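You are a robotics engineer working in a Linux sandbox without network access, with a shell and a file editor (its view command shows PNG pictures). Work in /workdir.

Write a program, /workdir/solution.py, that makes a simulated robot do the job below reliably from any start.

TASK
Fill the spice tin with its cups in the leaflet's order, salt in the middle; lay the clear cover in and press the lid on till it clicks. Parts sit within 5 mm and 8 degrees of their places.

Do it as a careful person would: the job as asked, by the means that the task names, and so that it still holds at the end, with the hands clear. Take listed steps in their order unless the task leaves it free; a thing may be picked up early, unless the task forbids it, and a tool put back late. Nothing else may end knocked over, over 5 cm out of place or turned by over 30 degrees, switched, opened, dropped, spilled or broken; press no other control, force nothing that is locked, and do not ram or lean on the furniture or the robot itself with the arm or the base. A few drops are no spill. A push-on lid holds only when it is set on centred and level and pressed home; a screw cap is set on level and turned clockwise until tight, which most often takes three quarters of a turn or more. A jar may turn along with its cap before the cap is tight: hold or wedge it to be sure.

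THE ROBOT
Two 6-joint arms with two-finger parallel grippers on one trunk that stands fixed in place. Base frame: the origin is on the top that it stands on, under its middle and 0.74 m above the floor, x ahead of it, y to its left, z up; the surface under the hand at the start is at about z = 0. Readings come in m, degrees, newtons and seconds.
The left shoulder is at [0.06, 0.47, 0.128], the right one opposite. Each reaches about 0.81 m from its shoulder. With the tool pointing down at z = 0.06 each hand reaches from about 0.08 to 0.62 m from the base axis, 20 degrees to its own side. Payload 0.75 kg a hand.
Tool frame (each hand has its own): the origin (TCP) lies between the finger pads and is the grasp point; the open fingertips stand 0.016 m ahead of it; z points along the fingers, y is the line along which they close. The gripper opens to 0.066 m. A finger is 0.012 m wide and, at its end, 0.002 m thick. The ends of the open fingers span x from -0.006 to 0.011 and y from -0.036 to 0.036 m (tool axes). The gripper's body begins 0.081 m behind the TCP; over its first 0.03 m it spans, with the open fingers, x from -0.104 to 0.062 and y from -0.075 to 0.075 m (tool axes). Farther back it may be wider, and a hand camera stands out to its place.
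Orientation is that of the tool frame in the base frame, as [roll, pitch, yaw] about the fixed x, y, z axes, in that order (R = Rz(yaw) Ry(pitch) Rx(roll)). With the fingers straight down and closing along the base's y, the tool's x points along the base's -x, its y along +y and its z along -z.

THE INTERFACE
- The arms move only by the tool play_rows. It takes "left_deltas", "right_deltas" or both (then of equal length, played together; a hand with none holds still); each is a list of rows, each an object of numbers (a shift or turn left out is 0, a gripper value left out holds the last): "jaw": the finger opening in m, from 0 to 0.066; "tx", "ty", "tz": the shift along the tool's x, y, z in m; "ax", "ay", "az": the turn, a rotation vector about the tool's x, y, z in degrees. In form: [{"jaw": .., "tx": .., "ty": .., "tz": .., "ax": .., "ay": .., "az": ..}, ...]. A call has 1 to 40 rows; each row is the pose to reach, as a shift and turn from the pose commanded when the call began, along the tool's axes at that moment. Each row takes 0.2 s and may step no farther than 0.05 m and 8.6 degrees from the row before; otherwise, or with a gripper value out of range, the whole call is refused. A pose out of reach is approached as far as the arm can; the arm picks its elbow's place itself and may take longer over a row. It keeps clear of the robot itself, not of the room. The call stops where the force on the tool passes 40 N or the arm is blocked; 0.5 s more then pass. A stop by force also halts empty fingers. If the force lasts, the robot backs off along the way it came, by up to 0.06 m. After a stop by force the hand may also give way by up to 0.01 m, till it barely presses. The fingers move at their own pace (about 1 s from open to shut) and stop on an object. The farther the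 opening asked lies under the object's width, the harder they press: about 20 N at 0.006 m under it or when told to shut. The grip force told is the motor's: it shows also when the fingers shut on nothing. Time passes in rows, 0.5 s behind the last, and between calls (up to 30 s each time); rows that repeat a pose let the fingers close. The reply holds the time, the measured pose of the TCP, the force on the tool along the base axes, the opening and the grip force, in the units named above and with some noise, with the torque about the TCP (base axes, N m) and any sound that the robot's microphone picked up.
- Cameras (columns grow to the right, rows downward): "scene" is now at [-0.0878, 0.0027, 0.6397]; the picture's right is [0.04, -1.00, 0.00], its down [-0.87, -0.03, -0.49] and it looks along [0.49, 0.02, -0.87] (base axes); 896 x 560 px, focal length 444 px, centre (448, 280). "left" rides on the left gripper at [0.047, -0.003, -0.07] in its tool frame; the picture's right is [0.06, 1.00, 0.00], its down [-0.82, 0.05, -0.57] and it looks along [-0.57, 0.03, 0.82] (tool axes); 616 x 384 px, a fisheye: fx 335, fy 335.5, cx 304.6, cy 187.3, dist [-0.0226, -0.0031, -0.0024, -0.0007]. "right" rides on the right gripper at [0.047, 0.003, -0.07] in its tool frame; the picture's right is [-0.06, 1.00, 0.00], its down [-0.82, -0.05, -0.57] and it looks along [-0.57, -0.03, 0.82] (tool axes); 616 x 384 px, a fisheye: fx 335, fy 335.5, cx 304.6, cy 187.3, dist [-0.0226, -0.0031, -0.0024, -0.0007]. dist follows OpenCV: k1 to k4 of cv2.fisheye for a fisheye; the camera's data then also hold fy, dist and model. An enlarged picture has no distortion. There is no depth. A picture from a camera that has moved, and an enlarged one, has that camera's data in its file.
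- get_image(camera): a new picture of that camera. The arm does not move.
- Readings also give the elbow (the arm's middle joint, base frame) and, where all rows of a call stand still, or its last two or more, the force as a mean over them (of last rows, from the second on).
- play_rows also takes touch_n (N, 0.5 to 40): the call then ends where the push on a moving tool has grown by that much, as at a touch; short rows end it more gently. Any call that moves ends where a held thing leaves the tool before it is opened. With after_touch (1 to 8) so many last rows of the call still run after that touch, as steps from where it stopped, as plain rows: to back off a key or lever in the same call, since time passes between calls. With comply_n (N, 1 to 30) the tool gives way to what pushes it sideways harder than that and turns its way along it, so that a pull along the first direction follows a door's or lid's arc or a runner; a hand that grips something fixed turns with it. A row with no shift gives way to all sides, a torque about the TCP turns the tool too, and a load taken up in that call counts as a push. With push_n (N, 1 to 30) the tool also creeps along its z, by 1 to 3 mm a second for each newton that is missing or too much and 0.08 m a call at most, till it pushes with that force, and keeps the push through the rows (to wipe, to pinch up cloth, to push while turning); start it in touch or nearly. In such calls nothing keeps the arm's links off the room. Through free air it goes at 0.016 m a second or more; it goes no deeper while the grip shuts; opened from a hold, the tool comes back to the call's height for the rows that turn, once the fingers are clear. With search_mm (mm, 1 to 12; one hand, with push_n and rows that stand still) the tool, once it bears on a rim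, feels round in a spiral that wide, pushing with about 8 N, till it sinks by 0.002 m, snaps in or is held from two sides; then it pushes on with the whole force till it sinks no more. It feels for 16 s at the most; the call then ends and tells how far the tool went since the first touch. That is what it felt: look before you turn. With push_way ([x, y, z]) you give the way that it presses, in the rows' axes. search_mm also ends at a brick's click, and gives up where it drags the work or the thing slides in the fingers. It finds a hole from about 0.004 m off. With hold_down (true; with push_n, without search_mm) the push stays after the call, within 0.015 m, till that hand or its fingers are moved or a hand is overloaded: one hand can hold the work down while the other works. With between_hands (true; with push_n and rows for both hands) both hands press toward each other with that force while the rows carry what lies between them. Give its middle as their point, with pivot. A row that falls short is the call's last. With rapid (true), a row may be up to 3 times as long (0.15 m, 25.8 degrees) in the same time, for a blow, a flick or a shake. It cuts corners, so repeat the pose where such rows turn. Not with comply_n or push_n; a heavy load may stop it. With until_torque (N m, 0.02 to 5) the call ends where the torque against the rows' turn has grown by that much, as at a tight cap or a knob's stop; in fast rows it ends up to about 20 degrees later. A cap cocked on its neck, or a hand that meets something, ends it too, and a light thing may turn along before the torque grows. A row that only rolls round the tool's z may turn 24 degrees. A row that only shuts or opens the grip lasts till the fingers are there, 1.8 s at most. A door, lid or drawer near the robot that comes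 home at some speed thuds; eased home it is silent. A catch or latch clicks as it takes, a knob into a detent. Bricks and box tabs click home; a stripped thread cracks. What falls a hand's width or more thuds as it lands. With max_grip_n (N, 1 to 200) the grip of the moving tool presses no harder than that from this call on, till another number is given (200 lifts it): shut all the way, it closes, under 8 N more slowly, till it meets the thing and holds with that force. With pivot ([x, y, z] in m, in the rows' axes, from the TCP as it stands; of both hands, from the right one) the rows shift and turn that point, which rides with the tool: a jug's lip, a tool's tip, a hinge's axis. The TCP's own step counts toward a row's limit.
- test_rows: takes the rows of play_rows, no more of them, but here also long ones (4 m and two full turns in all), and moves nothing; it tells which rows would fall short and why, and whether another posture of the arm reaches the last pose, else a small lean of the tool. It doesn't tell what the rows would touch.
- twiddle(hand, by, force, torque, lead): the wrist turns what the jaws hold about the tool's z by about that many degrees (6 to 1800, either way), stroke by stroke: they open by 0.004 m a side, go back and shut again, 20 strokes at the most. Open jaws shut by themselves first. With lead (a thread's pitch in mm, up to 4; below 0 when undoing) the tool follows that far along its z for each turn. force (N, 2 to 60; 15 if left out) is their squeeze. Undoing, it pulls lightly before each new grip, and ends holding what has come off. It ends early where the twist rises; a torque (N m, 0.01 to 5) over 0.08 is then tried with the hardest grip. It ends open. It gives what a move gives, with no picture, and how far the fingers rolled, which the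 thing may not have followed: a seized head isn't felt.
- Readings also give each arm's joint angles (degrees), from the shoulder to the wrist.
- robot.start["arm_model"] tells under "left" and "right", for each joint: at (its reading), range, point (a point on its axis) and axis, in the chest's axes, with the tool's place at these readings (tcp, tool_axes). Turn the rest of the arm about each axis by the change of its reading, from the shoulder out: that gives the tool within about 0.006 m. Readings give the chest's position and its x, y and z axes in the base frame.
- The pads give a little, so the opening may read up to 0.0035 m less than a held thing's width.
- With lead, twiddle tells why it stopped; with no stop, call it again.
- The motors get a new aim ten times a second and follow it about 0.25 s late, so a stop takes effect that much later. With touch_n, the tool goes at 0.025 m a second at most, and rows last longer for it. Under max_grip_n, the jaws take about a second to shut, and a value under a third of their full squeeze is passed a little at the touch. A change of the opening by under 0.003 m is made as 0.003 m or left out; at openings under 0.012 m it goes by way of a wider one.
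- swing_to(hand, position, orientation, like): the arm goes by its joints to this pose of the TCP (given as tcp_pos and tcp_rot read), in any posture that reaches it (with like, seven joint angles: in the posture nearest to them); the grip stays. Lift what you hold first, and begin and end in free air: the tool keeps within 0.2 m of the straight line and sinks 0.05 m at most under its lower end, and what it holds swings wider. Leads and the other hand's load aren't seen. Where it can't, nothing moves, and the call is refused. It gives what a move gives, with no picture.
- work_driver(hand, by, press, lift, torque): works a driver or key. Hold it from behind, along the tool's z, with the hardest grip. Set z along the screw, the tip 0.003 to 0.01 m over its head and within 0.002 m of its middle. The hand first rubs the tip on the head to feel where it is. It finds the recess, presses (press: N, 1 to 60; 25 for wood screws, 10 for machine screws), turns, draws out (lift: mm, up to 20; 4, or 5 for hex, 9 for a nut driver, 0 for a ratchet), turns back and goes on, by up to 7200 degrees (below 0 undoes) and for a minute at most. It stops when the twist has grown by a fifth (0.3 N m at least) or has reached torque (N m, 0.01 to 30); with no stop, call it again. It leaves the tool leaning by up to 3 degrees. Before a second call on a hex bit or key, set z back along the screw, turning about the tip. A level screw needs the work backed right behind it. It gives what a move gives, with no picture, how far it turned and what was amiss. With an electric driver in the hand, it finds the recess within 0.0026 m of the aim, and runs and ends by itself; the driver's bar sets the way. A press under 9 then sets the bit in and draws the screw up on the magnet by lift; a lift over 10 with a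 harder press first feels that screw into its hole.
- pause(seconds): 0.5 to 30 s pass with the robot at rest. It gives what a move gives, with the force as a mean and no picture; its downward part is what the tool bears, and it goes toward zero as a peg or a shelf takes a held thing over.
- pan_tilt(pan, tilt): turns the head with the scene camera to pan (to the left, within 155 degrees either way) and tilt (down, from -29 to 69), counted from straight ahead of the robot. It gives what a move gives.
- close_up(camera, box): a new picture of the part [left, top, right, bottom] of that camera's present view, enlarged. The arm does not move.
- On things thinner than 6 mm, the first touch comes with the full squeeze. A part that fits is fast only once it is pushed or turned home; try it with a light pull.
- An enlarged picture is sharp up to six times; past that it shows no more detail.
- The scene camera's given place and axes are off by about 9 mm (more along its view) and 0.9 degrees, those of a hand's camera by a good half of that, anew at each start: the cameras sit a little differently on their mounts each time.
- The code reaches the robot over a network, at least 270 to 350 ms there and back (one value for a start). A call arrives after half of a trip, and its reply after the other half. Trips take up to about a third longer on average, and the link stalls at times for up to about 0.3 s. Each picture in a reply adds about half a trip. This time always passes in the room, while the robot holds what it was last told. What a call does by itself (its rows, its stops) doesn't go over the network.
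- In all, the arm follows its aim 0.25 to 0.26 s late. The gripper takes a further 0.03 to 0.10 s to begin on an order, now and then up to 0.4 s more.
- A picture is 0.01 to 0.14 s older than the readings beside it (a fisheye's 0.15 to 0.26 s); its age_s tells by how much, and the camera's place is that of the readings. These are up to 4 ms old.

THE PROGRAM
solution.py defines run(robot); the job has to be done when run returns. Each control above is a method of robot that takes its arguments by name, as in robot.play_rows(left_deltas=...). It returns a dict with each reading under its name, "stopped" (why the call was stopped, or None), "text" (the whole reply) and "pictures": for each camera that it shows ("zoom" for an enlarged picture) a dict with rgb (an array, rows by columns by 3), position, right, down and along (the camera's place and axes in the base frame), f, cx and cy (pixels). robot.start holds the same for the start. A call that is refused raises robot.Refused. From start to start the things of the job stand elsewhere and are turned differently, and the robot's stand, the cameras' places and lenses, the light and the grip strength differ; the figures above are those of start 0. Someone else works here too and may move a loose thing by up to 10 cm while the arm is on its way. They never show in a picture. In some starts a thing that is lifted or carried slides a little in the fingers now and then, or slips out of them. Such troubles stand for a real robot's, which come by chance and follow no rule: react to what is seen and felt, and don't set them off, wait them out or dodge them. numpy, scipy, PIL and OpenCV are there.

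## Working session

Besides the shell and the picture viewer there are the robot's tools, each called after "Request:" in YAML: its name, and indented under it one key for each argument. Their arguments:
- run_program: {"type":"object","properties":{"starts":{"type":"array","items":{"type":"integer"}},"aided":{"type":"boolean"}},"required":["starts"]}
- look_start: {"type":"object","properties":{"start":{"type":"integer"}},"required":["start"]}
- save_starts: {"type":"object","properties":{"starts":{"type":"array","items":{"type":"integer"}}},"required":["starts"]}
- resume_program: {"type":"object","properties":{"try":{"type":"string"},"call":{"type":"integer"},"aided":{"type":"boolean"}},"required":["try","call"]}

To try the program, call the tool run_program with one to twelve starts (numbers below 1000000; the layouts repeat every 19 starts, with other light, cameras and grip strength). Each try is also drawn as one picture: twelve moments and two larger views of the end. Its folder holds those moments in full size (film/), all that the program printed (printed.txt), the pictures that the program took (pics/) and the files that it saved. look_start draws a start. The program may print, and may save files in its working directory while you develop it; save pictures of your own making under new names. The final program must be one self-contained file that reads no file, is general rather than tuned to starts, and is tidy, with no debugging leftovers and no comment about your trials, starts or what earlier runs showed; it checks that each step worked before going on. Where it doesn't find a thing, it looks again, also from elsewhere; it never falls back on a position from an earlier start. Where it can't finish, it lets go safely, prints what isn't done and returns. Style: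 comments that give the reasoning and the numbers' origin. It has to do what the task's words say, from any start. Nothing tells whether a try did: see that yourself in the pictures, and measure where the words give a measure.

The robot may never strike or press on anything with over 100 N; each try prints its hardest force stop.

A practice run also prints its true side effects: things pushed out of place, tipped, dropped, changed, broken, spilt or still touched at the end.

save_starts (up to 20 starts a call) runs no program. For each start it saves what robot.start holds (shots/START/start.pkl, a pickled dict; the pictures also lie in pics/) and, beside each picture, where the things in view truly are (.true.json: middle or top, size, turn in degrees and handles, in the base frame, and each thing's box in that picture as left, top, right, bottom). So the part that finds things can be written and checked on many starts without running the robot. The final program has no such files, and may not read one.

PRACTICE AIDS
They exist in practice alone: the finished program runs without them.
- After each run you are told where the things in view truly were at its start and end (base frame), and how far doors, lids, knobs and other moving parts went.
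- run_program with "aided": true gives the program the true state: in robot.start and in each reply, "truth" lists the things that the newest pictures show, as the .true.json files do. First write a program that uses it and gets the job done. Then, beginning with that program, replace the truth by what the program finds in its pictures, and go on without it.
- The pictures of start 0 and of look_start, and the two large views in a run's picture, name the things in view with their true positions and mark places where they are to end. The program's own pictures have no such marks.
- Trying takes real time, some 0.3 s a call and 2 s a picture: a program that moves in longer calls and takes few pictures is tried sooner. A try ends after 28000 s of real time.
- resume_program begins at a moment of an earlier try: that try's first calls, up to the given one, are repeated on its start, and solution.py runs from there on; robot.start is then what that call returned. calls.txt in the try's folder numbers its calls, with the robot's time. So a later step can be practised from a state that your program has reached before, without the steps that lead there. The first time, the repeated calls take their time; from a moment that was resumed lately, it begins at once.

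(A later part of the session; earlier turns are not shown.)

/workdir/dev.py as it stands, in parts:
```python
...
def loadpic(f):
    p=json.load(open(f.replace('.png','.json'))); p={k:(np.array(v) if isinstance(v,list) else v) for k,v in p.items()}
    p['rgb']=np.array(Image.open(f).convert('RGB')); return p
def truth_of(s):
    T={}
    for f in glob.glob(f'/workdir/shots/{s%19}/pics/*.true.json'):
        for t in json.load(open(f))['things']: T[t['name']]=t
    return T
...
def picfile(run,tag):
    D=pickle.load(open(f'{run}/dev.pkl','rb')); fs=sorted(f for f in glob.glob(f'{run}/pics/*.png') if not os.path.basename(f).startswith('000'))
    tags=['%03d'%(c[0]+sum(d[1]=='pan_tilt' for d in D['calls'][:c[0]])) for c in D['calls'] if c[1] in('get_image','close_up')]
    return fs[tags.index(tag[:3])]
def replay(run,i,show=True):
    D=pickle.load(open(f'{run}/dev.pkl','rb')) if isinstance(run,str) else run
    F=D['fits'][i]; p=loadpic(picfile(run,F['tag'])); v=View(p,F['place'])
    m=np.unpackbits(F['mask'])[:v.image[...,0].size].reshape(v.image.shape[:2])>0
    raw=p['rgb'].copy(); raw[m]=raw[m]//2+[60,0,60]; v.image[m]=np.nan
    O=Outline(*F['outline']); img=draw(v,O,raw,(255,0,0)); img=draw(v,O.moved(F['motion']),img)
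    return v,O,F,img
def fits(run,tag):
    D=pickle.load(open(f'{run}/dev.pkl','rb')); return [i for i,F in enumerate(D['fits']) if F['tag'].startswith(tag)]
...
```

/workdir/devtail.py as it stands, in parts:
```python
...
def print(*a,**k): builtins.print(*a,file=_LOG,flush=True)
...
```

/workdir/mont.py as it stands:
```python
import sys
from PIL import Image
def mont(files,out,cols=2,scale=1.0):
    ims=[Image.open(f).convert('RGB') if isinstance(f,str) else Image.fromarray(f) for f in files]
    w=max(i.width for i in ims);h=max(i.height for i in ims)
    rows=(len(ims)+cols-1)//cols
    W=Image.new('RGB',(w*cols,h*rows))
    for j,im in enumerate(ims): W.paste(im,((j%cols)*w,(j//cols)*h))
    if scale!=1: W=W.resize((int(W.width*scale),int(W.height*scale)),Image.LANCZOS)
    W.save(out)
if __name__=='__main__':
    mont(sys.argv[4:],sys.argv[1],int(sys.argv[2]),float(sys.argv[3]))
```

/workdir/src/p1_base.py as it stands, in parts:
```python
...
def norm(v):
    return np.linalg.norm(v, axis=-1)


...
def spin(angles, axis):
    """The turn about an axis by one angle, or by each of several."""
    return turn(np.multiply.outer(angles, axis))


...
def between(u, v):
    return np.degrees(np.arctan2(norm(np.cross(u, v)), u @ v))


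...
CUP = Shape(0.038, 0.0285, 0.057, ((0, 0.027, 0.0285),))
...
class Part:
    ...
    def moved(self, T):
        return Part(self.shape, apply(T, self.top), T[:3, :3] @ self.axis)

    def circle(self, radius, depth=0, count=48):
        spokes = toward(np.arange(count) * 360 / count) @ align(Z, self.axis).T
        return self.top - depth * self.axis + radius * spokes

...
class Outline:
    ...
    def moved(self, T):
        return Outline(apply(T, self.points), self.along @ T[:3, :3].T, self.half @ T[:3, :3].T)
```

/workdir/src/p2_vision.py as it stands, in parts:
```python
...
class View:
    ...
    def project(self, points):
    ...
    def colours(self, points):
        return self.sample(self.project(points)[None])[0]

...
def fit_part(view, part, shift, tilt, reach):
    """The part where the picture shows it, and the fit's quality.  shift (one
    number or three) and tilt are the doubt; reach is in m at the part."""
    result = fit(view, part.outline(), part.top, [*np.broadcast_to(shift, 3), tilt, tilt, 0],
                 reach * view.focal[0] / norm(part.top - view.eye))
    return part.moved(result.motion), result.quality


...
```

```bash
cd /workdir && cat src/p5_scene.py src/p6_job.py devtail.py tail_job.py dev.py
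```

```text
# ---------------------------------------------------------------- the scene camera

# The spices' colours under white light, roughly, as red, green and blue.
SPICES = {"salt": (235, 232, 222), "oregano": (125, 150, 65), "chilli": (205, 50, 40),
          "turmeric": (240, 165, 30), "cumin": (135, 88, 52), "peppercorn": (62, 58, 54),
          "coriander": (210, 180, 120)}
SPICE_DEPTH = 0.009     # under the cup's rim
# A cup with one side over the board's edge leans by up to some 25 degrees.
CUP_AXES = [Z] + [spin(tilt, toward(way)) @ Z for tilt in (12, 24) for way in range(0, 360, 45)]


def hue(colour):
    """Red and blue against green, and brightness, as logarithms: so a change of
    light shifts all alike.  Brightness varies with shadow and counts for less."""
    red, green, blue = np.log(np.asarray(colour) + 10.0).T
    return np.stack([red - green, 0.7 * (blue - green), 0.35 * green], -1)


def seen_into(tin, eye, points):
    """Which points inside the tin are not hidden by its wall."""
    share = ((tin.top - points) @ tin.axis) / ((eye - points) @ tin.axis)
    return norm(points + share[:, None] * (eye - points) - tin.top) < TIN_BORE - 0.001


def inside(tin, part):
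    return norm((part.top - tin.top)[:2]) < TIN_BORE - 0.01


def cup_outline(cup, tin, eye):
    outline = cup.outline()
    return outline.only(seen_into(tin, eye, outline.points)) if inside(tin, cup) else outline


def spice_colour(view, cup, tin):
    points = np.vstack([cup.circle(radius, SPICE_DEPTH, 24) for radius in (0.004, 0.008, 0.012, 0.016)])
    if inside(tin, cup):
        points = points[seen_into(tin, view.eye, points)]
    colours = view.colours(points) if len(points) else np.empty((0, 3))
    colours = colours[~np.isnan(colours[:, 0])]
    return hue(np.median(colours, 0)) if len(colours) else np.full(3, 9.0)


def board_outline():
    corners = np.c_[BOARD_HALF * [[1, 1], [-1, 1], [-1, -1], [1, -1]], np.zeros(4)]
    return Outline.join([Outline.edge(corners[k - 1], corners[k], 20) for k in range(4)])


class Scene:
    """What stands where, as the scene camera sees it."""
    # The table within the arms' reach, in four overlapping close-ups.
    QUARTERS = [((x0, y0), (x1, y1)) for x0, x1 in ((0, 0.28), (0.26, 0.58))
                for y0, y1 in ((-0.52, 0.01), (-0.01, 0.52))]

    def __init__(self, robot):
        self.robot = robot
        self.parts = {}
        self.colours = {name: hue(colour) for name, colour in SPICES.items()}
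        self.level = np.eye(4)      # corrects the camera's given place
        self.whole = self.board = None

    @property
    def tin(self):
        return self.parts["tin"]

    def aim(self, pan, tilt):
        self.robot.pan_tilt(pan=pan, tilt=tilt)
        picture = self.robot.get_image(camera="scene")["pictures"]["scene"]
        self.whole = View(picture, self.level @ View.given_place(picture))

    def close_up(self, points):
        pixels = self.whole.project(points)
        box = np.clip([pixels.min(0), pixels.max(0)], 0, self.whole.image.shape[1::-1])
        picture = self.robot.close_up(camera="scene", box=box.ravel().tolist())["pictures"]["zoom"]
        return View(picture, self.level @ View.given_place(picture))

    def close_up_of(self, part, margin=0.015):
        return self.close_up(np.vstack([part.circle(part.shape.radius + margin, depth) for depth in (-0.02, 0.03)]))

    def find_tin(self):
        """Find the tin, and level the camera on it: its rim is a level circle at a known height."""
        rim = BOARD_TOP + TIN.height
        heights = rim + np.array([0, -0.02, 0.02, -0.04, 0.04])     # the camera may be far off along its view
        for _, rough in search(self.whole, TIN, (0.05, -0.4), (0.55, 0.4), 4, heights, doubt=(0.015, 2)):
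            view = self.close_up_of(rough, 0.03)
            tin, quality = fit_part(view, replace(rough, axis=Z), 0.015, 2, 0.01)
            lid = Part(LID, tin.top + LID.rings[-1][0] * Z, Z)      # its ring is as large as the tin's rim
            if quality > max(0.5, fit_part(view, lid, 0.01, 2, 0.005)[1]) and between(tin.axis, Z) < 5:
                along = view.place[:3, 2]
                change = pose(along * (rim - tin.top[2]) / along[2]) @ about(tin.top, align(tin.axis, Z))
                self.level, self.whole.place = change @ self.level, change @ self.whole.place
                self.parts["tin"] = tin.moved(change)
                return
        raise Trouble("the tin was not found")

    def find_board(self):
        top_view = TopView(self.whole, (0, -0.6), (0.7, 0.6), BOARD_TOP)
        turns = [pose(axes=spin(angle, Z)) for angle in range(-15, 16)]
        for place, which in top_view.peaks([board_outline().moved(T) for T in turns], 1):
            rough = pose(place) @ turns[which]
            result = fit(self.whole, board_outline().moved(rough), place, [0.004, 0.004, 0.002, 0, 0, 1], 6)
            if result.quality > 0.3:
                self.board = pose(-BOARD_TOP * Z) @ result.motion @ rough
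                return
        raise Trouble("the board was not found")

    def survey(self):
        """Find the cups, the lid and the cover, wherever they are."""
        found = {CUP: [], LID: [], COVER: []}
        for low, high in self.QUARTERS:
            view = self.close_up(np.array(list(product((low[0] - 0.03, high[0] + 0.03),
                                                       (low[1] - 0.03, high[1] + 0.03), [0.04]))))
            for shape, count, axes in ((CUP, 10, CUP_AXES), (LID, 2, [Z]), (COVER, 4, [Z])):
                for quality, part in search(view, shape, low, high, count, [BOARD_TOP + shape.height], axes):
                    on_board = apply(inverse(self.board), part.top)
                    # Beyond the board stands the leaflet, with its printed cups.
                    printed = on_board[0] > BOARD_HALF[0] and abs(on_board[1]) < 0.27
                    if not printed and not inside(self.tin, part) and abs(part.foot[2]) < 0.035:
                        colour = spice_colour(view, part, self.tin) if shape is CUP else None
                        found[shape].append((quality, part, colour))
        self.parts = {"tin": self.tin}
        for name, shape, least in (("lid", LID, 0.4), ("cover", COVER, 0.3)):
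            free = [(quality, part) for quality, part, _ in found[shape] if quality > least
                    and all(norm((part.top - other.top)[:2]) > 0.1 for other in self.parts.values())]
            if free:
                self.parts[name] = max(free, key=lambda entry: entry[0])[1]
        self.name_cups(found[CUP] + self.cups_in_tin())

    def cups_in_tin(self):
        view = self.close_up_of(self.tin)
        cups = []
        middle = self.seat(None).top
        for quality, rough in search(view, CUP, middle - 0.065, middle + 0.065, 10, [middle[2]]):
            if quality > 0.2 and inside(self.tin, rough):
                cup, quality = self.fit_in_tin(view, rough)
                cups.append((quality, cup, spice_colour(view, cup, self.tin)))
        return cups

    def check_tin(self, names):
        """Measure the tin and these cups in it again, in one close-up."""
        view = self.close_up_of(self.tin)
        tin, quality = fit_part(view, self.tin, (0.003, 0.003, 0.0003), 0.2, 0.012)
        if quality < 0.45:
            raise Trouble("the tin is not where it was")
        self.parts["tin"] = Part(TIN, np.r_[tin.top[:2], self.tin.top[2]], Z)
        for name in names:
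            self.parts[name], quality = self.fit_in_tin(view, self.parts[name])
            if quality < 0.33:
                raise Trouble(f"the {name} cup is not where it was put")

    def fit_in_tin(self, view, rough):
        """A cup in the tin.  One that stands on the floor is measured best at the floor's known height."""
        outline = cup_outline(rough, self.tin, view.eye)
        result = fit(view, outline, rough.top, [0.004] * 3 + [5, 5, 0], 30)
        cup, floor = rough.moved(result.motion), self.seat(None).top[2]
        if abs(cup.top[2] - floor) < 0.006 and between(cup.axis, Z) < 4:
            sight = cup.top - view.eye
            cup = Part(CUP, view.eye + sight * (floor - view.eye[2]) / sight[2], Z)
            result = fit(view, cup_outline(cup, self.tin, view.eye), cup.top, [0.001, 0.001, 0, 0, 0, 0], 3)
            cup = cup.moved(result.motion)
        return cup, result.quality

    def name_cups(self, candidates):
        """Give each spice the cup that matches its colour best, allowing for the light's colour."""
        cups = []
        for entry in sorted(candidates, key=lambda entry: -entry[0]):
            if entry[0] > 0.33 and all(norm((entry[1].top - other[1].top)[:2]) > 0.045 for other in cups):
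                cups.append(entry)
        if not cups:
            return
        qualities, colours = (np.array([entry[k] for entry in cups]) for k in (0, 2))
        known = np.array(list(self.colours.values()))
        light = np.zeros(3)
        for _ in range(3):
            misfit = norm(colours[None] - light - known[:, None])
            spices, picks = linear_sum_assignment(np.minimum(misfit, 0.6) - 0.5 * np.minimum(qualities, 0.7))
            light = np.median(colours[picks] - known[spices], 0)
        for spice, pick in zip(spices, picks):
            if misfit[spice, pick] < 0.4:
                self.parts[list(self.colours)[spice]] = cups[pick][1]

    def seat(self, angle):
        """A cup in its place: in the middle (None), or in the ring at this angle."""
        offset = 0 if angle is None else RING * toward(angle)
        return Part(CUP, self.tin.foot + offset + (TIN_FLOOR + CUP.height) * Z, Z)


# ---------------------------------------------------------------- the job

ORDER = [("salt", None), ("oregano", 90), ("chilli", 30), ("turmeric", -30),
         ("cumin", -90), ("peppercorn", -150), ("coriander", 150)]


class Job:
    def __init__(self, robot):
        self.robot = robot
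        self.arms = [Arm(robot, side) for side in ("left", "right")]
        self.scene = Scene(robot)

    def stop(self, name, part):
        tin = self.scene.tin
        in_tin = part.shape is CUP and inside(tin, part)
        above = raised(part)
        if in_tin:      # pass the rim well inside it
            above = above.moved(pose(0.25 * (tin.top - part.top) * [1, 1, 0]))
        others = [other for key, other in self.scene.parts.items() if key != name]
        return Stop(part, others, self.scene.board, above, in_tin)

    def cups_in_tin(self):
        return [name for name, part in self.scene.parts.items() if part.shape is CUP and inside(self.scene.tin, part)]

    # ---- what a hand's camera measures

    def sight(self, arm, name, part):
        """A part that is about to be gripped."""
        seen, quality = fit_part(arm.look(), part, 0.005, 3, 0.012)
        if quality < 0.33:
            raise Trouble(f"the {name} is not where it was")
        return replace(seen, axis=Z) if between(seen.axis, Z) < 3 else seen

    def check_hold(self, arm, name):
        """Measure how the part sits in the fingers now.  Returns the picture, with the part masked out."""
        view = arm.look()
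        T = arm.pose
        part = arm.held.moved(T)
        if arm.opening < part.shape.grip_width - 0.006:
            arm.held = None
            raise Trouble(f"the {name} has slipped out of the fingers")
        # Between flat pads it can only slide in their plane, and swing about the line between them.
        result = fit(view, part.outline(), apply(T, PAD), [0.003, 0.001, 0.003, 1.5, 4, 1.5], 35, T[:3, :3])
        if result.quality > 0.3:
            part = part.moved(result.motion)
            arm.held = part.moved(inverse(T))
        if part.shape is CUP:
            view.mask(part.body())
        else:
            view.mask(np.vstack([part.circle(part.shape.grip_width / 2, depth) for depth in (0, part.shape.height)]))
        if part.shape is LID:
            band = np.stack([part.circle(radius, depth) for radius in LID.rings[1][1:2] + (LID.radius,)
                             for depth in (LID.rings[1][0], LID.height)], 1)
            for k in range(len(band)):
                view.mask(np.vstack([band[k - 1], band[k]]))
        return view

    def sight_tin(self, view, goal):
        """The motion from where the tin is thought to be to where this arm sees it.
        The cups that are in it already give further rims to go by."""
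        tin = self.scene.tin
        outline = Outline.join([tin.outline(192)] + [cup_outline(self.scene.parts[name], tin, view.eye)
                                                     for name in self.cups_in_tin()])
        result = fit(view, outline, goal.top, [0.002] * 3 + [0.5] * 3, 25)
        if result.quality < 0.25:
            raise Trouble("the tin is not where it was")
        return result.motion

    # ---- picking up and putting down

    def pick(self, move, name):
        arm, part = move.arm, self.scene.parts[name]
        source = self.stop(name, part)
        held = move.grip.holding(part.shape)
        arm.set_jaw(open_for(part.shape, source.in_tin))
        arm.travel(hand_for(part, held, move.heading) @ pose(-HOVER * Z))
        part = self.sight(arm, name, part)
        arm.step(hand_for(part, held, move.heading) @ pose(-0.03 * Z))
        part = self.sight(arm, name, part)
        T = hand_for(part, held, move.heading)
        if arm.ease(T, -T[:3, 2]) > 0.005:
            raise Trouble(f"the fingers did not get down round the {name}")
        arm.set_jaw(0)
        if abs(arm.opening - part.shape.grip_width) > 0.006:
            raise Trouble(f"the fingers did not close on the {name}")
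        arm.held = part.moved(inverse(arm.pose))
        del self.scene.parts[name]
        arm.step(pose((0.045 if source.in_tin else 0.025) * Z) @ arm.pose)
        self.check_hold(arm, name)
        arm.travel(hand_for(source.above, arm.held, move.heading))

    def bring(self, arm, name, goal, gate):
        """Carry the held part over its goal in the tin, and on down to the height `gate`
        for its foot, just over the first edge that it could catch on.  Returns the
        hand's pose at the goal, as measured from there."""
        stop = self.stop(name, goal)
        cost, heading = stop.best(arm, arm.held)
        if np.isinf(cost):
            raise Trouble(f"the {name} cannot be put in as it is held")
        arm.travel(hand_for(stop.above, arm.held, heading))
        up = pose((gate - goal.foot[2]) * Z)
        for aside in (0.002, 0.0006):
            local = self.sight_tin(self.check_hold(arm, name), goal)
            T = hand_for(goal.moved(local), arm.held, heading)
            back = unit(apply(arm.pose - T, arm.held.foot) - up[:3, 3]) if aside > 0.001 else Z
            arm.ease(up @ T, back, aside)
        return T

    def release(self, arm, name, opening):
        self.scene.parts[name] = arm.held.moved(arm.pose)
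        arm.set_jaw(opening)
        arm.held = None
        arm.step(arm.pose @ pose(-0.02 * Z))
        arm.step(arm.pose @ pose(-(HOVER - 0.02) * Z), 0.02)
        arm.travel(arm.rest_pose())

    def take(self, name, goal):
        move = plan_move(self.arms, self.stop(name, self.scene.parts[name]), self.stop(name, goal))
        print(name, move.arm.side, move.grip, move.heading, move.cost)
        self.pick(move, name)
        return move.arm

    def put_cup(self, name, angle):
        goal = self.scene.seat(angle)
        arm = self.take(name, goal)
        T = self.bring(arm, name, goal, goal.top[2] + 0.007)
        left = arm.ease(pose(0.0005 * Z) @ T, stride=0.012)
        print("left", left)
        self.release(arm, name, open_for(CUP, True))
        self.scene.parts[name] = goal
        self.scene.check_tin(self.cups_in_tin())

    def put_cover(self):
        goal = Part(COVER, self.scene.seat(None).top + COVER.height * Z, Z)
        arm = self.take("cover", goal)
        T = self.bring(arm, "cover", goal, self.scene.tin.top[2] + 0.007)
        print("left", arm.ease(T, stride=0.012))
        self.release(arm, "cover", open_for(COVER, False))

    def put_lid(self):
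        goal = Part(LID, self.scene.tin.top + LID.height * Z, Z)
        arm = self.take("lid", goal)
        T = self.bring(arm, "lid", goal, self.scene.tin.top[2] + 0.007)
        print("left", arm.ease(pose(-0.008 * Z) @ T, stride=0.006))
        for force in (10, 20, 30):
            reply = arm.play([arm.aim] * 12, push_n=force, push_way=(inverse(arm.aim)[:3, :3] @ -Z).tolist())
            print(force, (arm.pose - T)[:3, 3], reply["text"])
            if "click" in reply["text"]:
                break
        self.release(arm, "lid", open_for(LID, False))

    def prepare(self):
        for arm in self.arms:
            arm.swing_to_rest()
        self.scene.aim(0, 57)
        self.scene.find_tin()
        self.scene.find_board()
        self.scene.survey()
        for arm in self.arms:
            calibrate(arm, self.scene.tin)
            arm.travel(arm.rest_pose())


# ======== development only
import pickle, time, traceback
np.set_printoptions(precision=4,suppress=True,linewidth=220)
import builtins
_LOG=open('log.txt','w')
def print(*a,**k): builtins.print(*a,file=_LOG,flush=True)
DEV=dict(n=0,fits=[],truth={},calls=[],t=0)
class Proxy:
    def __init__(s,robot): s.r=robot; s.start=robot.start; s.Refused=robot.Refused; s.note(robot.start)
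    def note(s,rep):
        for t in rep.get('truth') or []: DEV['truth'][t['name']]=t
        for k,p in (rep.get('pictures') or {}).items(): p['tag']='%03d_%s'%(DEV['n']+sum(c[1]=='pan_tilt' for c in DEV['calls']),k)
        DEV['t']=rep.get('t',DEV['t'])
    def __getattr__(s,name):
        f=getattr(s.r,name)
        def g(**kw):
            DEV['n']+=1; rep=f(**kw); s.note(rep)
            DEV['calls'].append((DEV['n'],name,kw,{k:v for k,v in rep.items() if k!='pictures'}))
            if name=='play_rows':
                extra=[l for l in rep['text'].split('\n') if not l.startswith(('t:','left_','right_','chest','head','left joints','right joints'))]
                if extra: print('   [%d]'%DEV['n'],' / '.join(extra)[:300])
            return rep
        return g
_vi=View.__init__
def _init(s,picture,place): _vi(s,picture,place); s.tag=picture.get('tag')
View.__init__=_init
_fit=fit
def fit(view,outline,pivot,doubt,reach,axes=np.eye(3)):
    r=_fit(view,outline,pivot,doubt,reach,axes)
    import sys
    fr=sys._getframe(1); who=fr.f_code.co_name+'<'+fr.f_back.f_code.co_name
    if 'search' not in who:
        DEV['fits'].append(dict(tag=view.tag,who=who,place=view.place.copy(),mask=np.packbits(np.isnan(view.image[...,0])),outline=(outline.points,outline.along,outline.half),pivot=pivot,doubt=doubt,reach=reach,axes=axes,motion=r.motion,q=r.quality))
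        print('   fit',view.tag,who,'q %.2f'%r.quality,'shift',np.round((apply(r.motion,pivot)-pivot)*1e3,1),'turn',np.round(turn_of(r.motion),1),'sd',np.round(np.sqrt(np.diag(r.spread)[:3])*1e3,1))
    return r
_step=Arm.step
def _st(s,T,*a,**k):
    p0=s.pose; _step(s,T,*a,**k); e=(s.pose-T)[:3,3]*1e3; A=spin(s.angles[0],Z)
    print('   step[%d] z %.1f err r,t,z'%(DEV['n'],s.pose[2,3]*1e3),np.round(e@A,1),'rot',np.round(turn_of(s.pose[:3,:3]@T[:3,:3].T)@A,1),'way',s.way[:3],'trim',np.round(s.trim[:3],2),'bend %.0f'%s.angles[2])
Arm.step=_st
def true_rel():
    T=DEV['truth']
    if 'round spice tin' not in T: return
    c=np.array(T['round spice tin']['centre']); out=['tin %s'%c]
    for n,t in T.items():
        d=np.array(t.get('centre',[9,9,9]))-c
        if norm(d[:2])<0.09 and 'round' not in n and 'board' not in n: out.append('%s r%.0f a%.1f z%.0f t%s'%(n[:4],norm(d[:2])*1e3,heading_of(d),t['centre'][2]*1e3,t.get('tilt')))
    print('   TRUE',' | '.join(out))
def dev_run(f,robot):
    try: f(Proxy(robot))
    except Exception: print(traceback.format_exc()); builtins.print(traceback.format_exc()[-400:])
    finally: pickle.dump(DEV,open("dev.pkl","wb"))
_so=solve_offsets
def solve_offsets(a,tin,s):
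    m=_so(a,tin,s); print('CAL',a.side,len(s),'miss %.1f'%(m*1e3),a.offsets.round(1),(a.shift*1e3).round(1),((a.mount-a.given_mount)[:3,3]*1e3).round(1),turn_of(inverse(a.given_mount)@a.mount).round(1)); return m
_ch=Job.check_hold
def _c(s,arm,name):
    v=_ch(s,arm,name); print('   held',name,(arm.held.top*1e3).round(1),'axis',np.degrees(arm.held.axis[:2]).round(1),'op',arm.opening); return v
Job.check_hold=_c
_ct=Scene.check_tin
def _t(s,names):
    _ct(s,names); true_rel(); print('   SEEN',' | '.join('%s r%.1f a%.1f z%.1f t%.0f'%(n[:4],norm((s.parts[n].top-s.tin.top)[:2])*1e3,heading_of(s.parts[n].top-s.tin.top),s.parts[n].top[2]*1e3,between(s.parts[n].axis,Z)) for n in names))
Scene.check_tin=_t
def main(robot):
    J=Job(robot); J.prepare()
    for n,a in ORDER: J.put_cup(n,a)
    J.put_cover(); J.scene.close_up_of(J.scene.tin); true_rel()
    J.put_lid(); J.scene.close_up_of(J.scene.tin); true_rel()
def run(robot): dev_run(main,robot)
import json,glob,sys,time,pickle,os
from PIL import Image
for f in sorted(glob.glob('/workdir/src/p[0-9]*.py')): exec(compile(open(f).read(),f,'exec'))
from mont import mont
np.set_printoptions(precision=4,suppress=True,linewidth=200)
def loadpic(f):
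    p=json.load(open(f.replace('.png','.json'))); p={k:(np.array(v) if isinstance(v,list) else v) for k,v in p.items()}
    p['rgb']=np.array(Image.open(f).convert('RGB')); return p
def truth_of(s):
    T={}
    for f in glob.glob(f'/workdir/shots/{s%19}/pics/*.true.json'):
        for t in json.load(open(f))['things']: T[t['name']]=t
    return T
def draw(view,outl,img=None,col=(0,255,0)):
    img=np.nan_to_num(view.image).astype(np.uint8) if img is None else img
    for sg in (-1,1):
        for u in view.project(outl.points+sg*outl.half):
            if 0<=u[0]<img.shape[1]-1 and 0<=u[1]<img.shape[0]-1: img[int(round(u[1])),int(round(u[0]))]=col
    return img
def picfile(run,tag):
    D=pickle.load(open(f'{run}/dev.pkl','rb')); fs=sorted(f for f in glob.glob(f'{run}/pics/*.png') if not os.path.basename(f).startswith('000'))
    tags=['%03d'%(c[0]+sum(d[1]=='pan_tilt' for d in D['calls'][:c[0]])) for c in D['calls'] if c[1] in('get_image','close_up')]
    return fs[tags.index(tag[:3])]
def replay(run,i,show=True):
    D=pickle.load(open(f'{run}/dev.pkl','rb')) if isinstance(run,str) else run
    F=D['fits'][i]; p=loadpic(picfile(run,F['tag'])); v=View(p,F['place'])
    m=np.unpackbits(F['mask'])[:v.image[...,0].size].reshape(v.image.shape[:2])>0
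    raw=p['rgb'].copy(); raw[m]=raw[m]//2+[60,0,60]; v.image[m]=np.nan
    O=Outline(*F['outline']); img=draw(v,O,raw,(255,0,0)); img=draw(v,O.moved(F['motion']),img)
    return v,O,F,img
def fits(run,tag):
    D=pickle.load(open(f'{run}/dev.pkl','rb')); return [i for i,F in enumerate(D['fits']) if F['tag'].startswith(tag)]
def show(run,tags,cols=2,scale=1.0):
    ims=[]
    for t in tags:
        img=None
        for i in fits(run,t):
            v,O,F,im=replay(run,i)
            img=im if img is None else draw(v,O.moved(F['motion']),img)
        ims.append(img if img is not None else picfile(run,t))
    mont(ims,'pics/a.png',cols,scale)
```

```bash
cd /workdir && cat runs/014_start0/log.txt | cut -c1-200 | tail -70
```

```text
   fit 006_zoom fit_part<find_tin q 0.75 shift [0.3 0.1 0.6] turn [-0.2 -0.9  0. ] sd [0.2 0.  0.3]
   fit 006_zoom fit_part<find_tin q 0.38 shift [-3.2  0.2  4. ] turn [-0.1 -0.9  0. ] sd [0.1 0.  0.2]
   fit 005_scene find_board<prepare q 0.57 shift [-1.1  0.1  4.3] turn [ 0.   0.  -0.8] sd [0.3 0.2 0.3]
   fit 013_left find_mount<calibrate q 0.74 shift [-1.1 -2.7 -2.3] turn [ 0.3 -0.2 -0. ] sd [0.4 0.7 0.3]
CAL left 6 miss 0.3 [ 0.2 -0.2  0.2  0.3 -0.2  0.8] [ 9.4 -4.9  1.7] [1.3 2.7 2.4] [0.1 0.3 0.3]
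   fit 026_right find_mount<calibrate q 0.74 shift [ -1.6  -1.2 -11.5] turn [ 0.7 -0.4 -0.2] sd [0.4 0.7 0.2]
CAL right 6 miss 0.4 [-0.7 -0.1 -0.1  0.4  3.4 -1. ] [18.8 -1.9  0.2] [ 2.3  1.4 11.8] [-0.   0.4  0.4]
salt right Grip(lean=10, ahead=0, depth=0.0065) 150.0 0.3172196789345285
   fit 040_right fit_part<sight q 0.48 shift [3.8 0.6 3.7] turn [1.8 0.6 0. ] sd [0.  0.1 0.2]
   step[40] z 85.0 err r,t,z [ 2.1 -0.6  2.6] rot [-0.2 -0.3  0.2] way [-1. -1.  1.] trim [ 0.02 -0.04  0.29] bend 129
   fit 042_right fit_part<sight q 0.54 shift [1.8 0.1 1.6] turn [-2.5  0.5  0. ] sd [0.  0.1 0.1]
   step[42] z 63.2 err r,t,z [-0.2 -0.6 -0.3] rot [ 0.2 -0.1 -0.1] way [-1. -1.  1.] trim [ 0.21 -0.07  0.22] bend 130
   step[43] z 58.1 err r,t,z [ 0.7 -0.1  1.1] rot [ 0.1  0.  -0.2] way [ 1. -1.  1.] trim [ 0.24 -0.06  0.39] bend 130
   step[44] z 54.5 err r,t,z [0.5 0.1 0.1] rot [ 0.1  0.  -0.2] way [ 1. -1.  1.] trim [0.25 0.   0.47] bend 130
   step[46] z 77.1 err r,t,z [-1.8  0.5 -1.4] rot [-0.1  0.4  0.5] way [ 1.  1. -1.] trim [0.17 0.04 0.34] bend 128
   fit 048_right check_hold<_c q 0.51 shift [-0.4  0.2 -1.1] turn [0.1 0.  0. ] sd [0.1 0.1 0.1]
   held salt [1.9 0.1 4.8] axis [-9.8  0. ] op 0.056
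   fit 051_right check_hold<_c q 0.63 shift [ 2.9  0.5 -2.8] turn [-0.1 -0.1 -0. ] sd [0.1 0.  0.1]
   held salt [-0.5 -0.1  8.1] axis [-9.8  0.1] op 0.056
   fit 051_right sight_tin<bring q 0.63 shift [-0.7  0.2  0.6] turn [0.1 0.  0. ] sd [0.4 0.2 0.1]
   step[51] z 115.6 err r,t,z [ 0.  -1.3 -1.4] rot [-0.  0. -0.] way [ 1. -1.  1.] trim [ 0.07  0.05 -0.07] bend 56
   step[52] z 108.0 err r,t,z [-0.1 -0.2 -0.5] rot [ 0.1  0.  -0. ] way [ 1. -1.  1.] trim [ 0.11  0.07 -0.11] bend 57
   step[53] z 106.9 err r,t,z [0.  0.7 1.4] rot [-0.   0.1 -0.1] way [ 1. -1.  1.] trim [0.06 0.09 0.1 ] bend 57
   fit 055_right check_hold<_c q 0.67 shift [ 0.1  0.  -0.1] turn [ 0. -0.  0.] sd [0.1 0.1 0.1]
   held salt [-0.6 -0.1  8.2] axis [-9.7  0.1] op 0.056
   fit 055_right sight_tin<bring q 0.75 shift [-0.6  0.4  0.9] turn [0.1 0.1 0. ] sd [0.2 0.2 0. ]
   step[55] z 95.0 err r,t,z [1.3 1.4 0.5] rot [ 0.2 -0.2  0.1] way [-1. -1.  1.] trim [-0.    0.14  0.25] bend 58
   step[56] z 83.5 err r,t,z [-0.8  0.5  0.5] rot [0.1 0.  0.1] way [-1. -1.  1.] trim [-0.01  0.03  0.12] bend 60
   step[57] z 72.0 err r,t,z [1.3 0.3 0.5] rot [0.1 0.  0. ] way [-1. -1.  1.] trim [-0.02  0.17  0.43] bend 60
   step[58] z 64.6 err r,t,z [0.4 0.2 0. ] rot [-0.  -0.  -0.1] way [-1. -1.  1.] trim [-0.04  0.2   0.49] bend 61
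   step[59] z 63.2 err r,t,z [0.7 0.  1.8] rot [-0.1 -0.3 -0. ] way [-1. -1.  1.] trim [-0.06  0.09  0.49] bend 62
left 0.0017922787420756592
   step[61] z 75.6 err r,t,z [-2.1 -1.3 -5.2] rot [-0.1  0.6 -0.2] way [ 1.  1. -1.] trim [0.02 0.25 0.17] bend 61
   step[62] z 113.0 err r,t,z [-1.3 -1.4 -2. ] rot [ 0.   0.  -0.1] way [ 1.  1. -1.] trim [ 0.12  0.13 -0.25] bend 59
   fit 065_zoom fit_part<check_tin q 0.76 shift [ 0.  0. -0.] turn [-0.  0.  0.] sd [0.1 0.  0.2]
   fit 065_zoom fit_in_tin<check_tin q 0.84 shift [ 1.3 -1.2  0.6] turn [ 0.2 -0.3  0. ] sd [0.5 0.  0.8]
   fit 065_zoom fit_in_tin<check_tin q 0.80 shift [0. 0. 0.] turn [0. 0. 0.] sd [0. 0. 0.]
   TRUE tin [ 0.32  -0.005  0.043] | salt r1 a-90.0 z35 t0
   SEEN salt r2.0 a-35.8 z52.0 t0
oregano right Grip(lean=30, ahead=0, depth=0.0065) 155.0 1.301398122214382
   fit 068_right fit_part<sight q 0.29 shift [ 0.8  0.1 -3.7] turn [11.7  0.9  0. ] sd [0.1 0.1 0.3]
Traceback (most recent call last):
  File "solution.py", line 1261, in dev_run
    try: f(Proxy(robot))
         ~^^^^^^^^^^^^^^
  File "solution.py", line 1277, in main
    for n,a in ORDER: J.put_cup(n,a)
                      ~~~~~~~~~^^^^^
  File "solution.py", line 1173, in put_cup
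    arm = self.take(name, goal)
  File "solution.py", line 1168, in take
    self.pick(move, name)
    ~~~~~~~~~^^^^^^^^^^^^
  File "solution.py", line 1125, in pick
    part = self.sight(arm, name, part)
  File "solution.py", line 1079, in sight
    raise Trouble(f"the {name} is not where it was")
<run_path>.Trouble: the oregano is not where it was
```

```bash
cd /workdir && ls runs/014_start0/pics | head -40; cat > t4.py <<'E'
exec(open('dev.py').read())
run='runs/014_start0'
T=truth_of(0)
for n,t in T.items(): print(n,t.get('centre'),t.get('tilt'),t.get('size'))
D=pickle.load(open(run+'/dev.pkl','rb'))
for c in D['calls'][:12]: print(c[0],c[1],{k:v for k,v in c[2].items() if 'deltas' not in k})
i=fits(run,'068')[0]
v,O,F,img=replay(run,i)
P=O.points; c=P.mean(0); n=np.linalg.svd(P-c)[2][2]; print(c,n*np.sign(n[2]))
E
python t4.py
```

```text
000_left.json
000_left.png
000_right.json
000_right.png
000_scene.json
000_scene.png
005_scene.json
005_scene.png
006_zoom.json
006_zoom.png
007_zoom.json
007_zoom.png
008_zoom.json
008_zoom.png
009_zoom.json
009_zoom.png
010_zoom.json
010_zoom.png
012_zoom.json
012_zoom.png
015_left.json
015_left.png
017_left.json
017_left.png
020_left.json
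020_left.png
023_left.json
023_left.png
025_left.json
025_left.png
028_left.json
028_left.png
033_right.json
033_right.png
035_right.json
035_right.png
038_right.json
038_right.png
041_right.json
041_right.png
round spice tin [0.32, -0.005, 0.043] 0 [0.183, 0.183, 0.062]
salt cup [0.186, -0.249, 0.025] 16 [0.057, 0.057, 0.038]
turmeric cup [0.223, 0.32, 0.031] 0 [0.057, 0.057, 0.038]
chilli cup [0.477, -0.005, 0.031] 0 [0.057, 0.057, 0.038]
oregano cup [0.196, -0.156, 0.027] 21 [0.057, 0.057, 0.038]
coriander cup [0.477, 0.083, 0.031] 0 [0.057, 0.057, 0.038]
peppercorn cup [0.198, 0.157, 0.027] 23 [0.057, 0.057, 0.038]
cumin cup [0.465, -0.084, 0.031] 0 [0.057, 0.057, 0.038]
clear cover [0.429, 0.279, 0.021] 0 [0.173, 0.173, 0.018]
spice tin lid [0.413, -0.237, 0.029] 0 [0.182, 0.182, 0.034]
dark wooden board [0.365, -0.005, 0.006] 0 [0.68, 0.31, 0.012]
spice tin leaflet [0.625, -0.005, 0.133] 0 [0.42, 0.193, 0.265]
red napkin [0.356, 0.485, 0.021] None None
1 swing_to {'hand': 'left', 'position': [0.3101, 0.4699, 0.21], 'orientation': [180.0, 1.2722218725854067e-14, 180.0]}
2 swing_to {'hand': 'right', 'position': [0.3101, -0.47009999999999996, 0.21], 'orientation': [180.0, 1.2722218725854067e-14, 180.0]}
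3 pan_tilt {'pan': 0, 'tilt': 57}
4 get_image {'camera': 'scene'}
5 close_up {'camera': 'scene', 'box': [375.1048482376186, 190.55437949215178, 531.4674444444087, 333.6739457314451]}
6 close_up {'camera': 'scene', 'box': [415.0603068730652, 278.4336219217549, 896.0, 513.1436060728345]}
7 close_up {'camera': 'scene', 'box': [1.222552782509581, 278.8596814851991, 480.14783356013925, 513.1735222323623]}
8 close_up {'camera': 'scene', 'box': [421.63003250516493, 150.91524939842097, 805.4890635050722, 322.9173825333874]}
9 close_up {'camera': 'scene', 'box': [91.12372486166367, 151.4445018200546, 473.5836749764772, 323.28789035244773]}
10 close_up {'camera': 'scene', 'box': [384.78920056979376, 197.1635027472346, 521.7089686673361, 324.1716532470838]}
11 play_rows {}
12 get_image {'camera': 'left'}
[ 0.1989 -0.1598  0.0419] [-0.3726  0.4201  0.8275]
```

```bash
cd /workdir && rm -f pics/a.png && cat > t4.py <<'E'
exec(open('dev.py').read())
run='runs/014_start0'
i=fits(run,'068')[0]
v,O,F,img=replay(run,i)
raw=loadpic(picfile(run,'068'))['rgb']
z=loadpic(run+'/pics/007_zoom.png')['rgb']; print(z.shape)
mont([cv2.resize(raw[:,100:520],None,fx=1.5,fy=1.5),cv2.resize(img[:,100:520],None,fx=1.5,fy=1.5,interpolation=0),z],'pics/a.png',2,1)
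E
python t4.py
```

```text
(560, 896, 3)
```

View /workdir/pics/a.png

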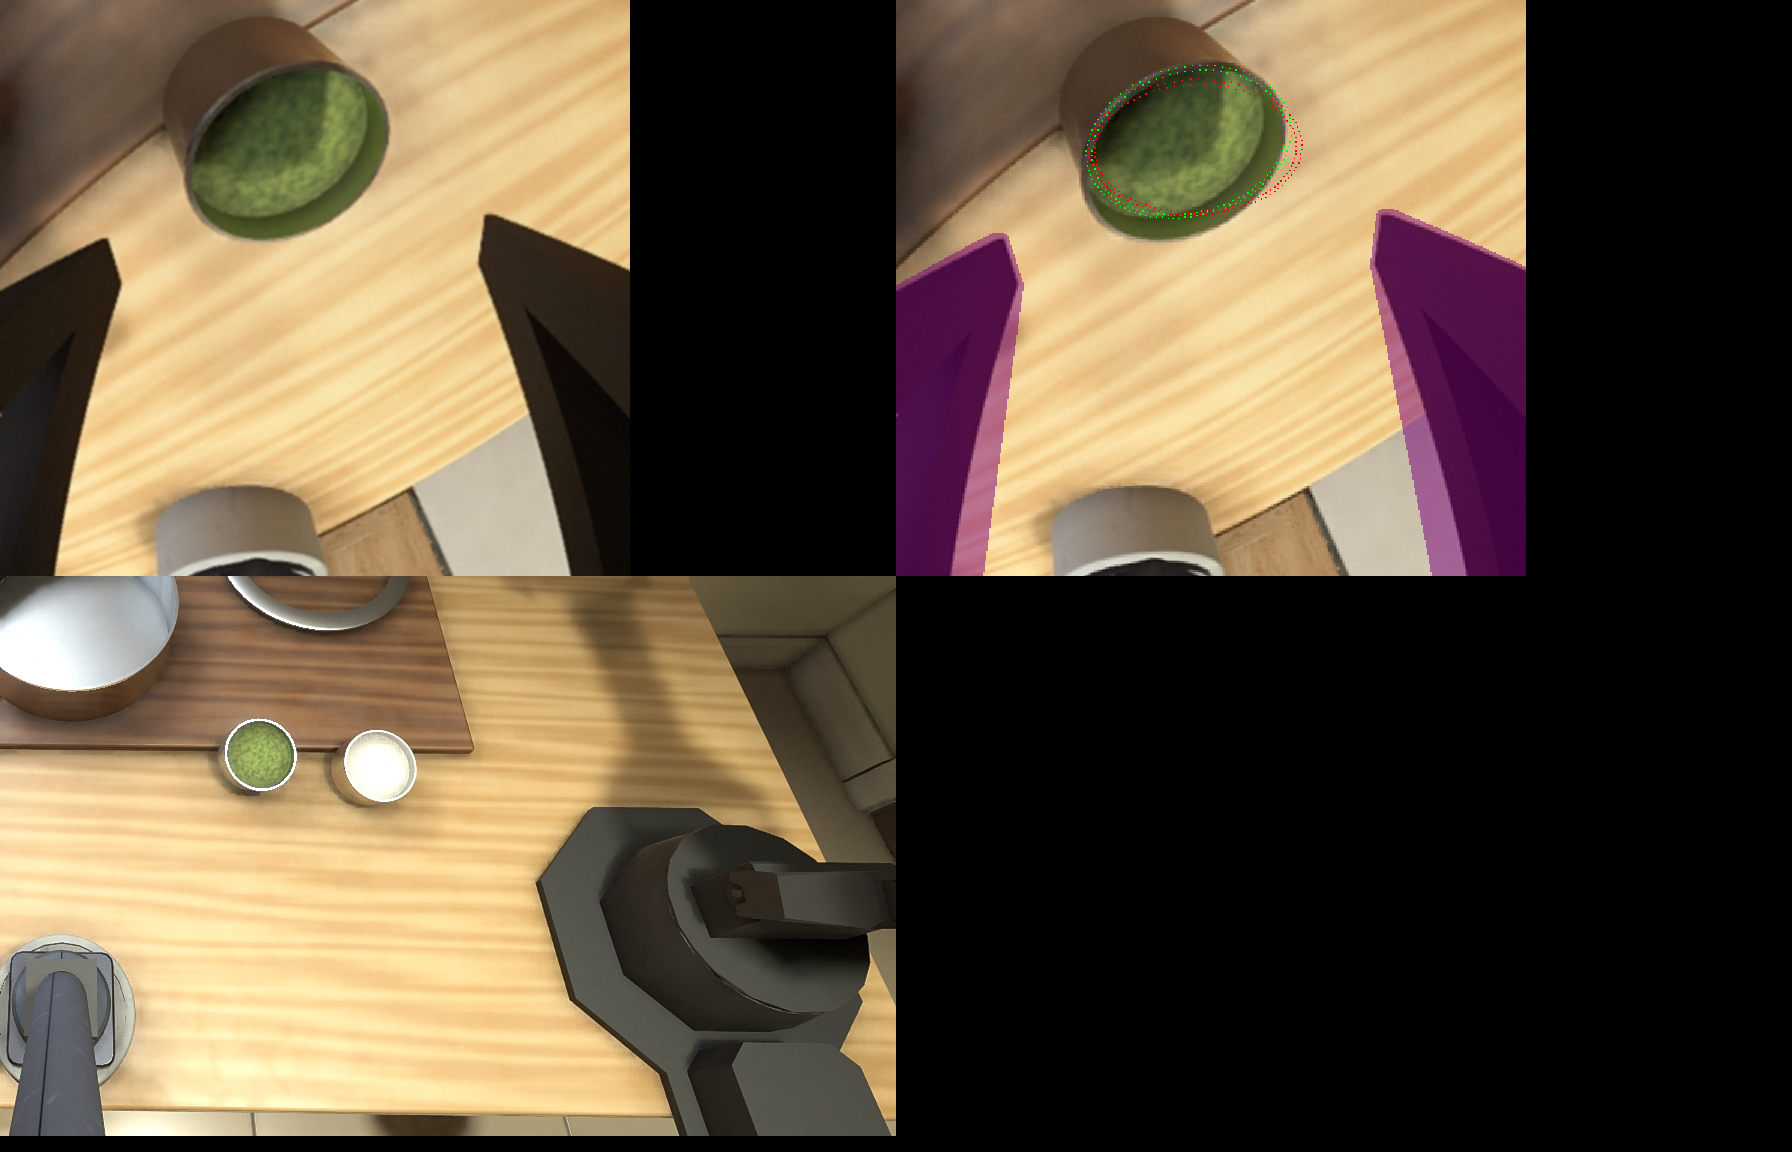

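```bash
cd /workdir && rm -f pics/a.png && cat > t4.py <<'E'
exec(open('dev.py').read())
run='runs/014_start0'
ims=[]
for tag,ax in (('068',spin(-21,Y)@Z),('040',None),('042',None),('051',None)):
    i=fits(run,tag)[0]
    v,O,F,img=replay(run,i)
    P=O.moved(F['motion']).points; c=P.mean(0); n=np.linalg.svd(P-c)[2][2]; n*=np.sign(n[2])
    p=Part(CUP,c,n if ax is None else ax)
    p,q=fit_part(v,p,0.005,3,0.012); print(tag,p.top,between(p.axis,Z),p.axis,q)
    res=[]
    for r in np.arange(0.022,0.0275,0.0005):
        for d in np.arange(0.002,0.016,0.0005):
            pts=p.circle(r,d,96)
            share=((p.top-pts)@p.axis)/((v.eye-pts)@p.axis); vis=norm(pts+share[:,None]*(v.eye-pts)-p.top)<0.026
            a=v.colours(p.circle(r-0.0004,d,96)); b=v.colours(p.circle(r+0.0004,d,96))
            res.append((np.nansum(norm(a-b)[vis]),r,d))
    res.sort(reverse=True); print(np.array(res[:4]))
    res2=[]
    for r in np.arange(0.024,0.030,0.0005):
        for d in (0.038,):
            pts=p.circle(r,d,96); vis=((pts-p.foot)*(v.eye-pts)).sum(1)>0
            a=v.colours(p.circle(r-0.0004,d,96)); b=v.colours(p.circle(r+0.0004,d,96))
            res2.append((np.nansum(norm(a-b)[vis]),r,d))
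    res2.sort(reverse=True); print(np.array(res2[:3]))
    raw=loadpic(picfile(run,tag))['rgb'].copy()
    for pts,col in((p.circle(*res[0][1:],96),(255,0,0)),(p.circle(0.0285,0.038,96),(0,255,255)),(p.circle(0.0285,0,96),(0,255,0))):
        for u in v.project(pts): 
            if 0<u[0]<615 and 0<u[1]<383: raw[int(round(u[1])),int(round(u[0]))]=col
    ims.append(raw)
mont(ims,'pics/a.png',2,1.3)
E
python t4.py
```

```text
068 [ 0.2018 -0.1586  0.0491] 19.64473371134059 [-0.3361  0.0087  0.9418] 0.5066559129547921
[[1643.6162    0.0225    0.0055]
 [1627.0845    0.022     0.006 ]
 [1593.9506    0.0225    0.006 ]
 [1513.4253    0.022     0.0055]]
[[730.1227   0.026    0.038 ]
 [607.3298   0.0265   0.038 ]
 [454.9699   0.0255   0.038 ]]
040 [ 0.192  -0.2526  0.0483] 15.915710586021342 [-0.2721 -0.034   0.9617] 0.4786666071157753
[[1641.4973    0.025     0.003 ]
 [1507.9828    0.0255    0.002 ]
 [1494.3931    0.024     0.0075]
 [1467.2947    0.025     0.0035]]
[[910.2064   0.027    0.038 ]
 [838.8009   0.0275   0.038 ]
 [496.6136   0.0265   0.038 ]]
042 [ 0.1938 -0.2525  0.05  ] 15.259067408482046 [-0.263   0.0099  0.9647] 0.5316732824578518
[[2883.3447    0.023     0.0065]
 [2720.5044    0.025     0.002 ]
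 [2470.6863    0.0245    0.003 ]
 [2425.291     0.023     0.007 ]]
[[1078.0502    0.0255    0.038 ]
 [ 876.0242    0.026     0.038 ]
 [ 598.1763    0.025     0.038 ]]
051 [ 0.3356 -0.0094  0.1317] 6.849645844118223 [0.1026 0.0608 0.9929] 0.3677967114564065
[[1702.4158    0.024     0.0035]
 [1683.2732    0.025     0.004 ]
 [1665.3412    0.0245    0.004 ]
 [1663.5422    0.0235    0.003 ]]
[[1423.5195    0.024     0.038 ]
 [1025.926     0.0245    0.038 ]
 [ 755.0386    0.025     0.038 ]]
```

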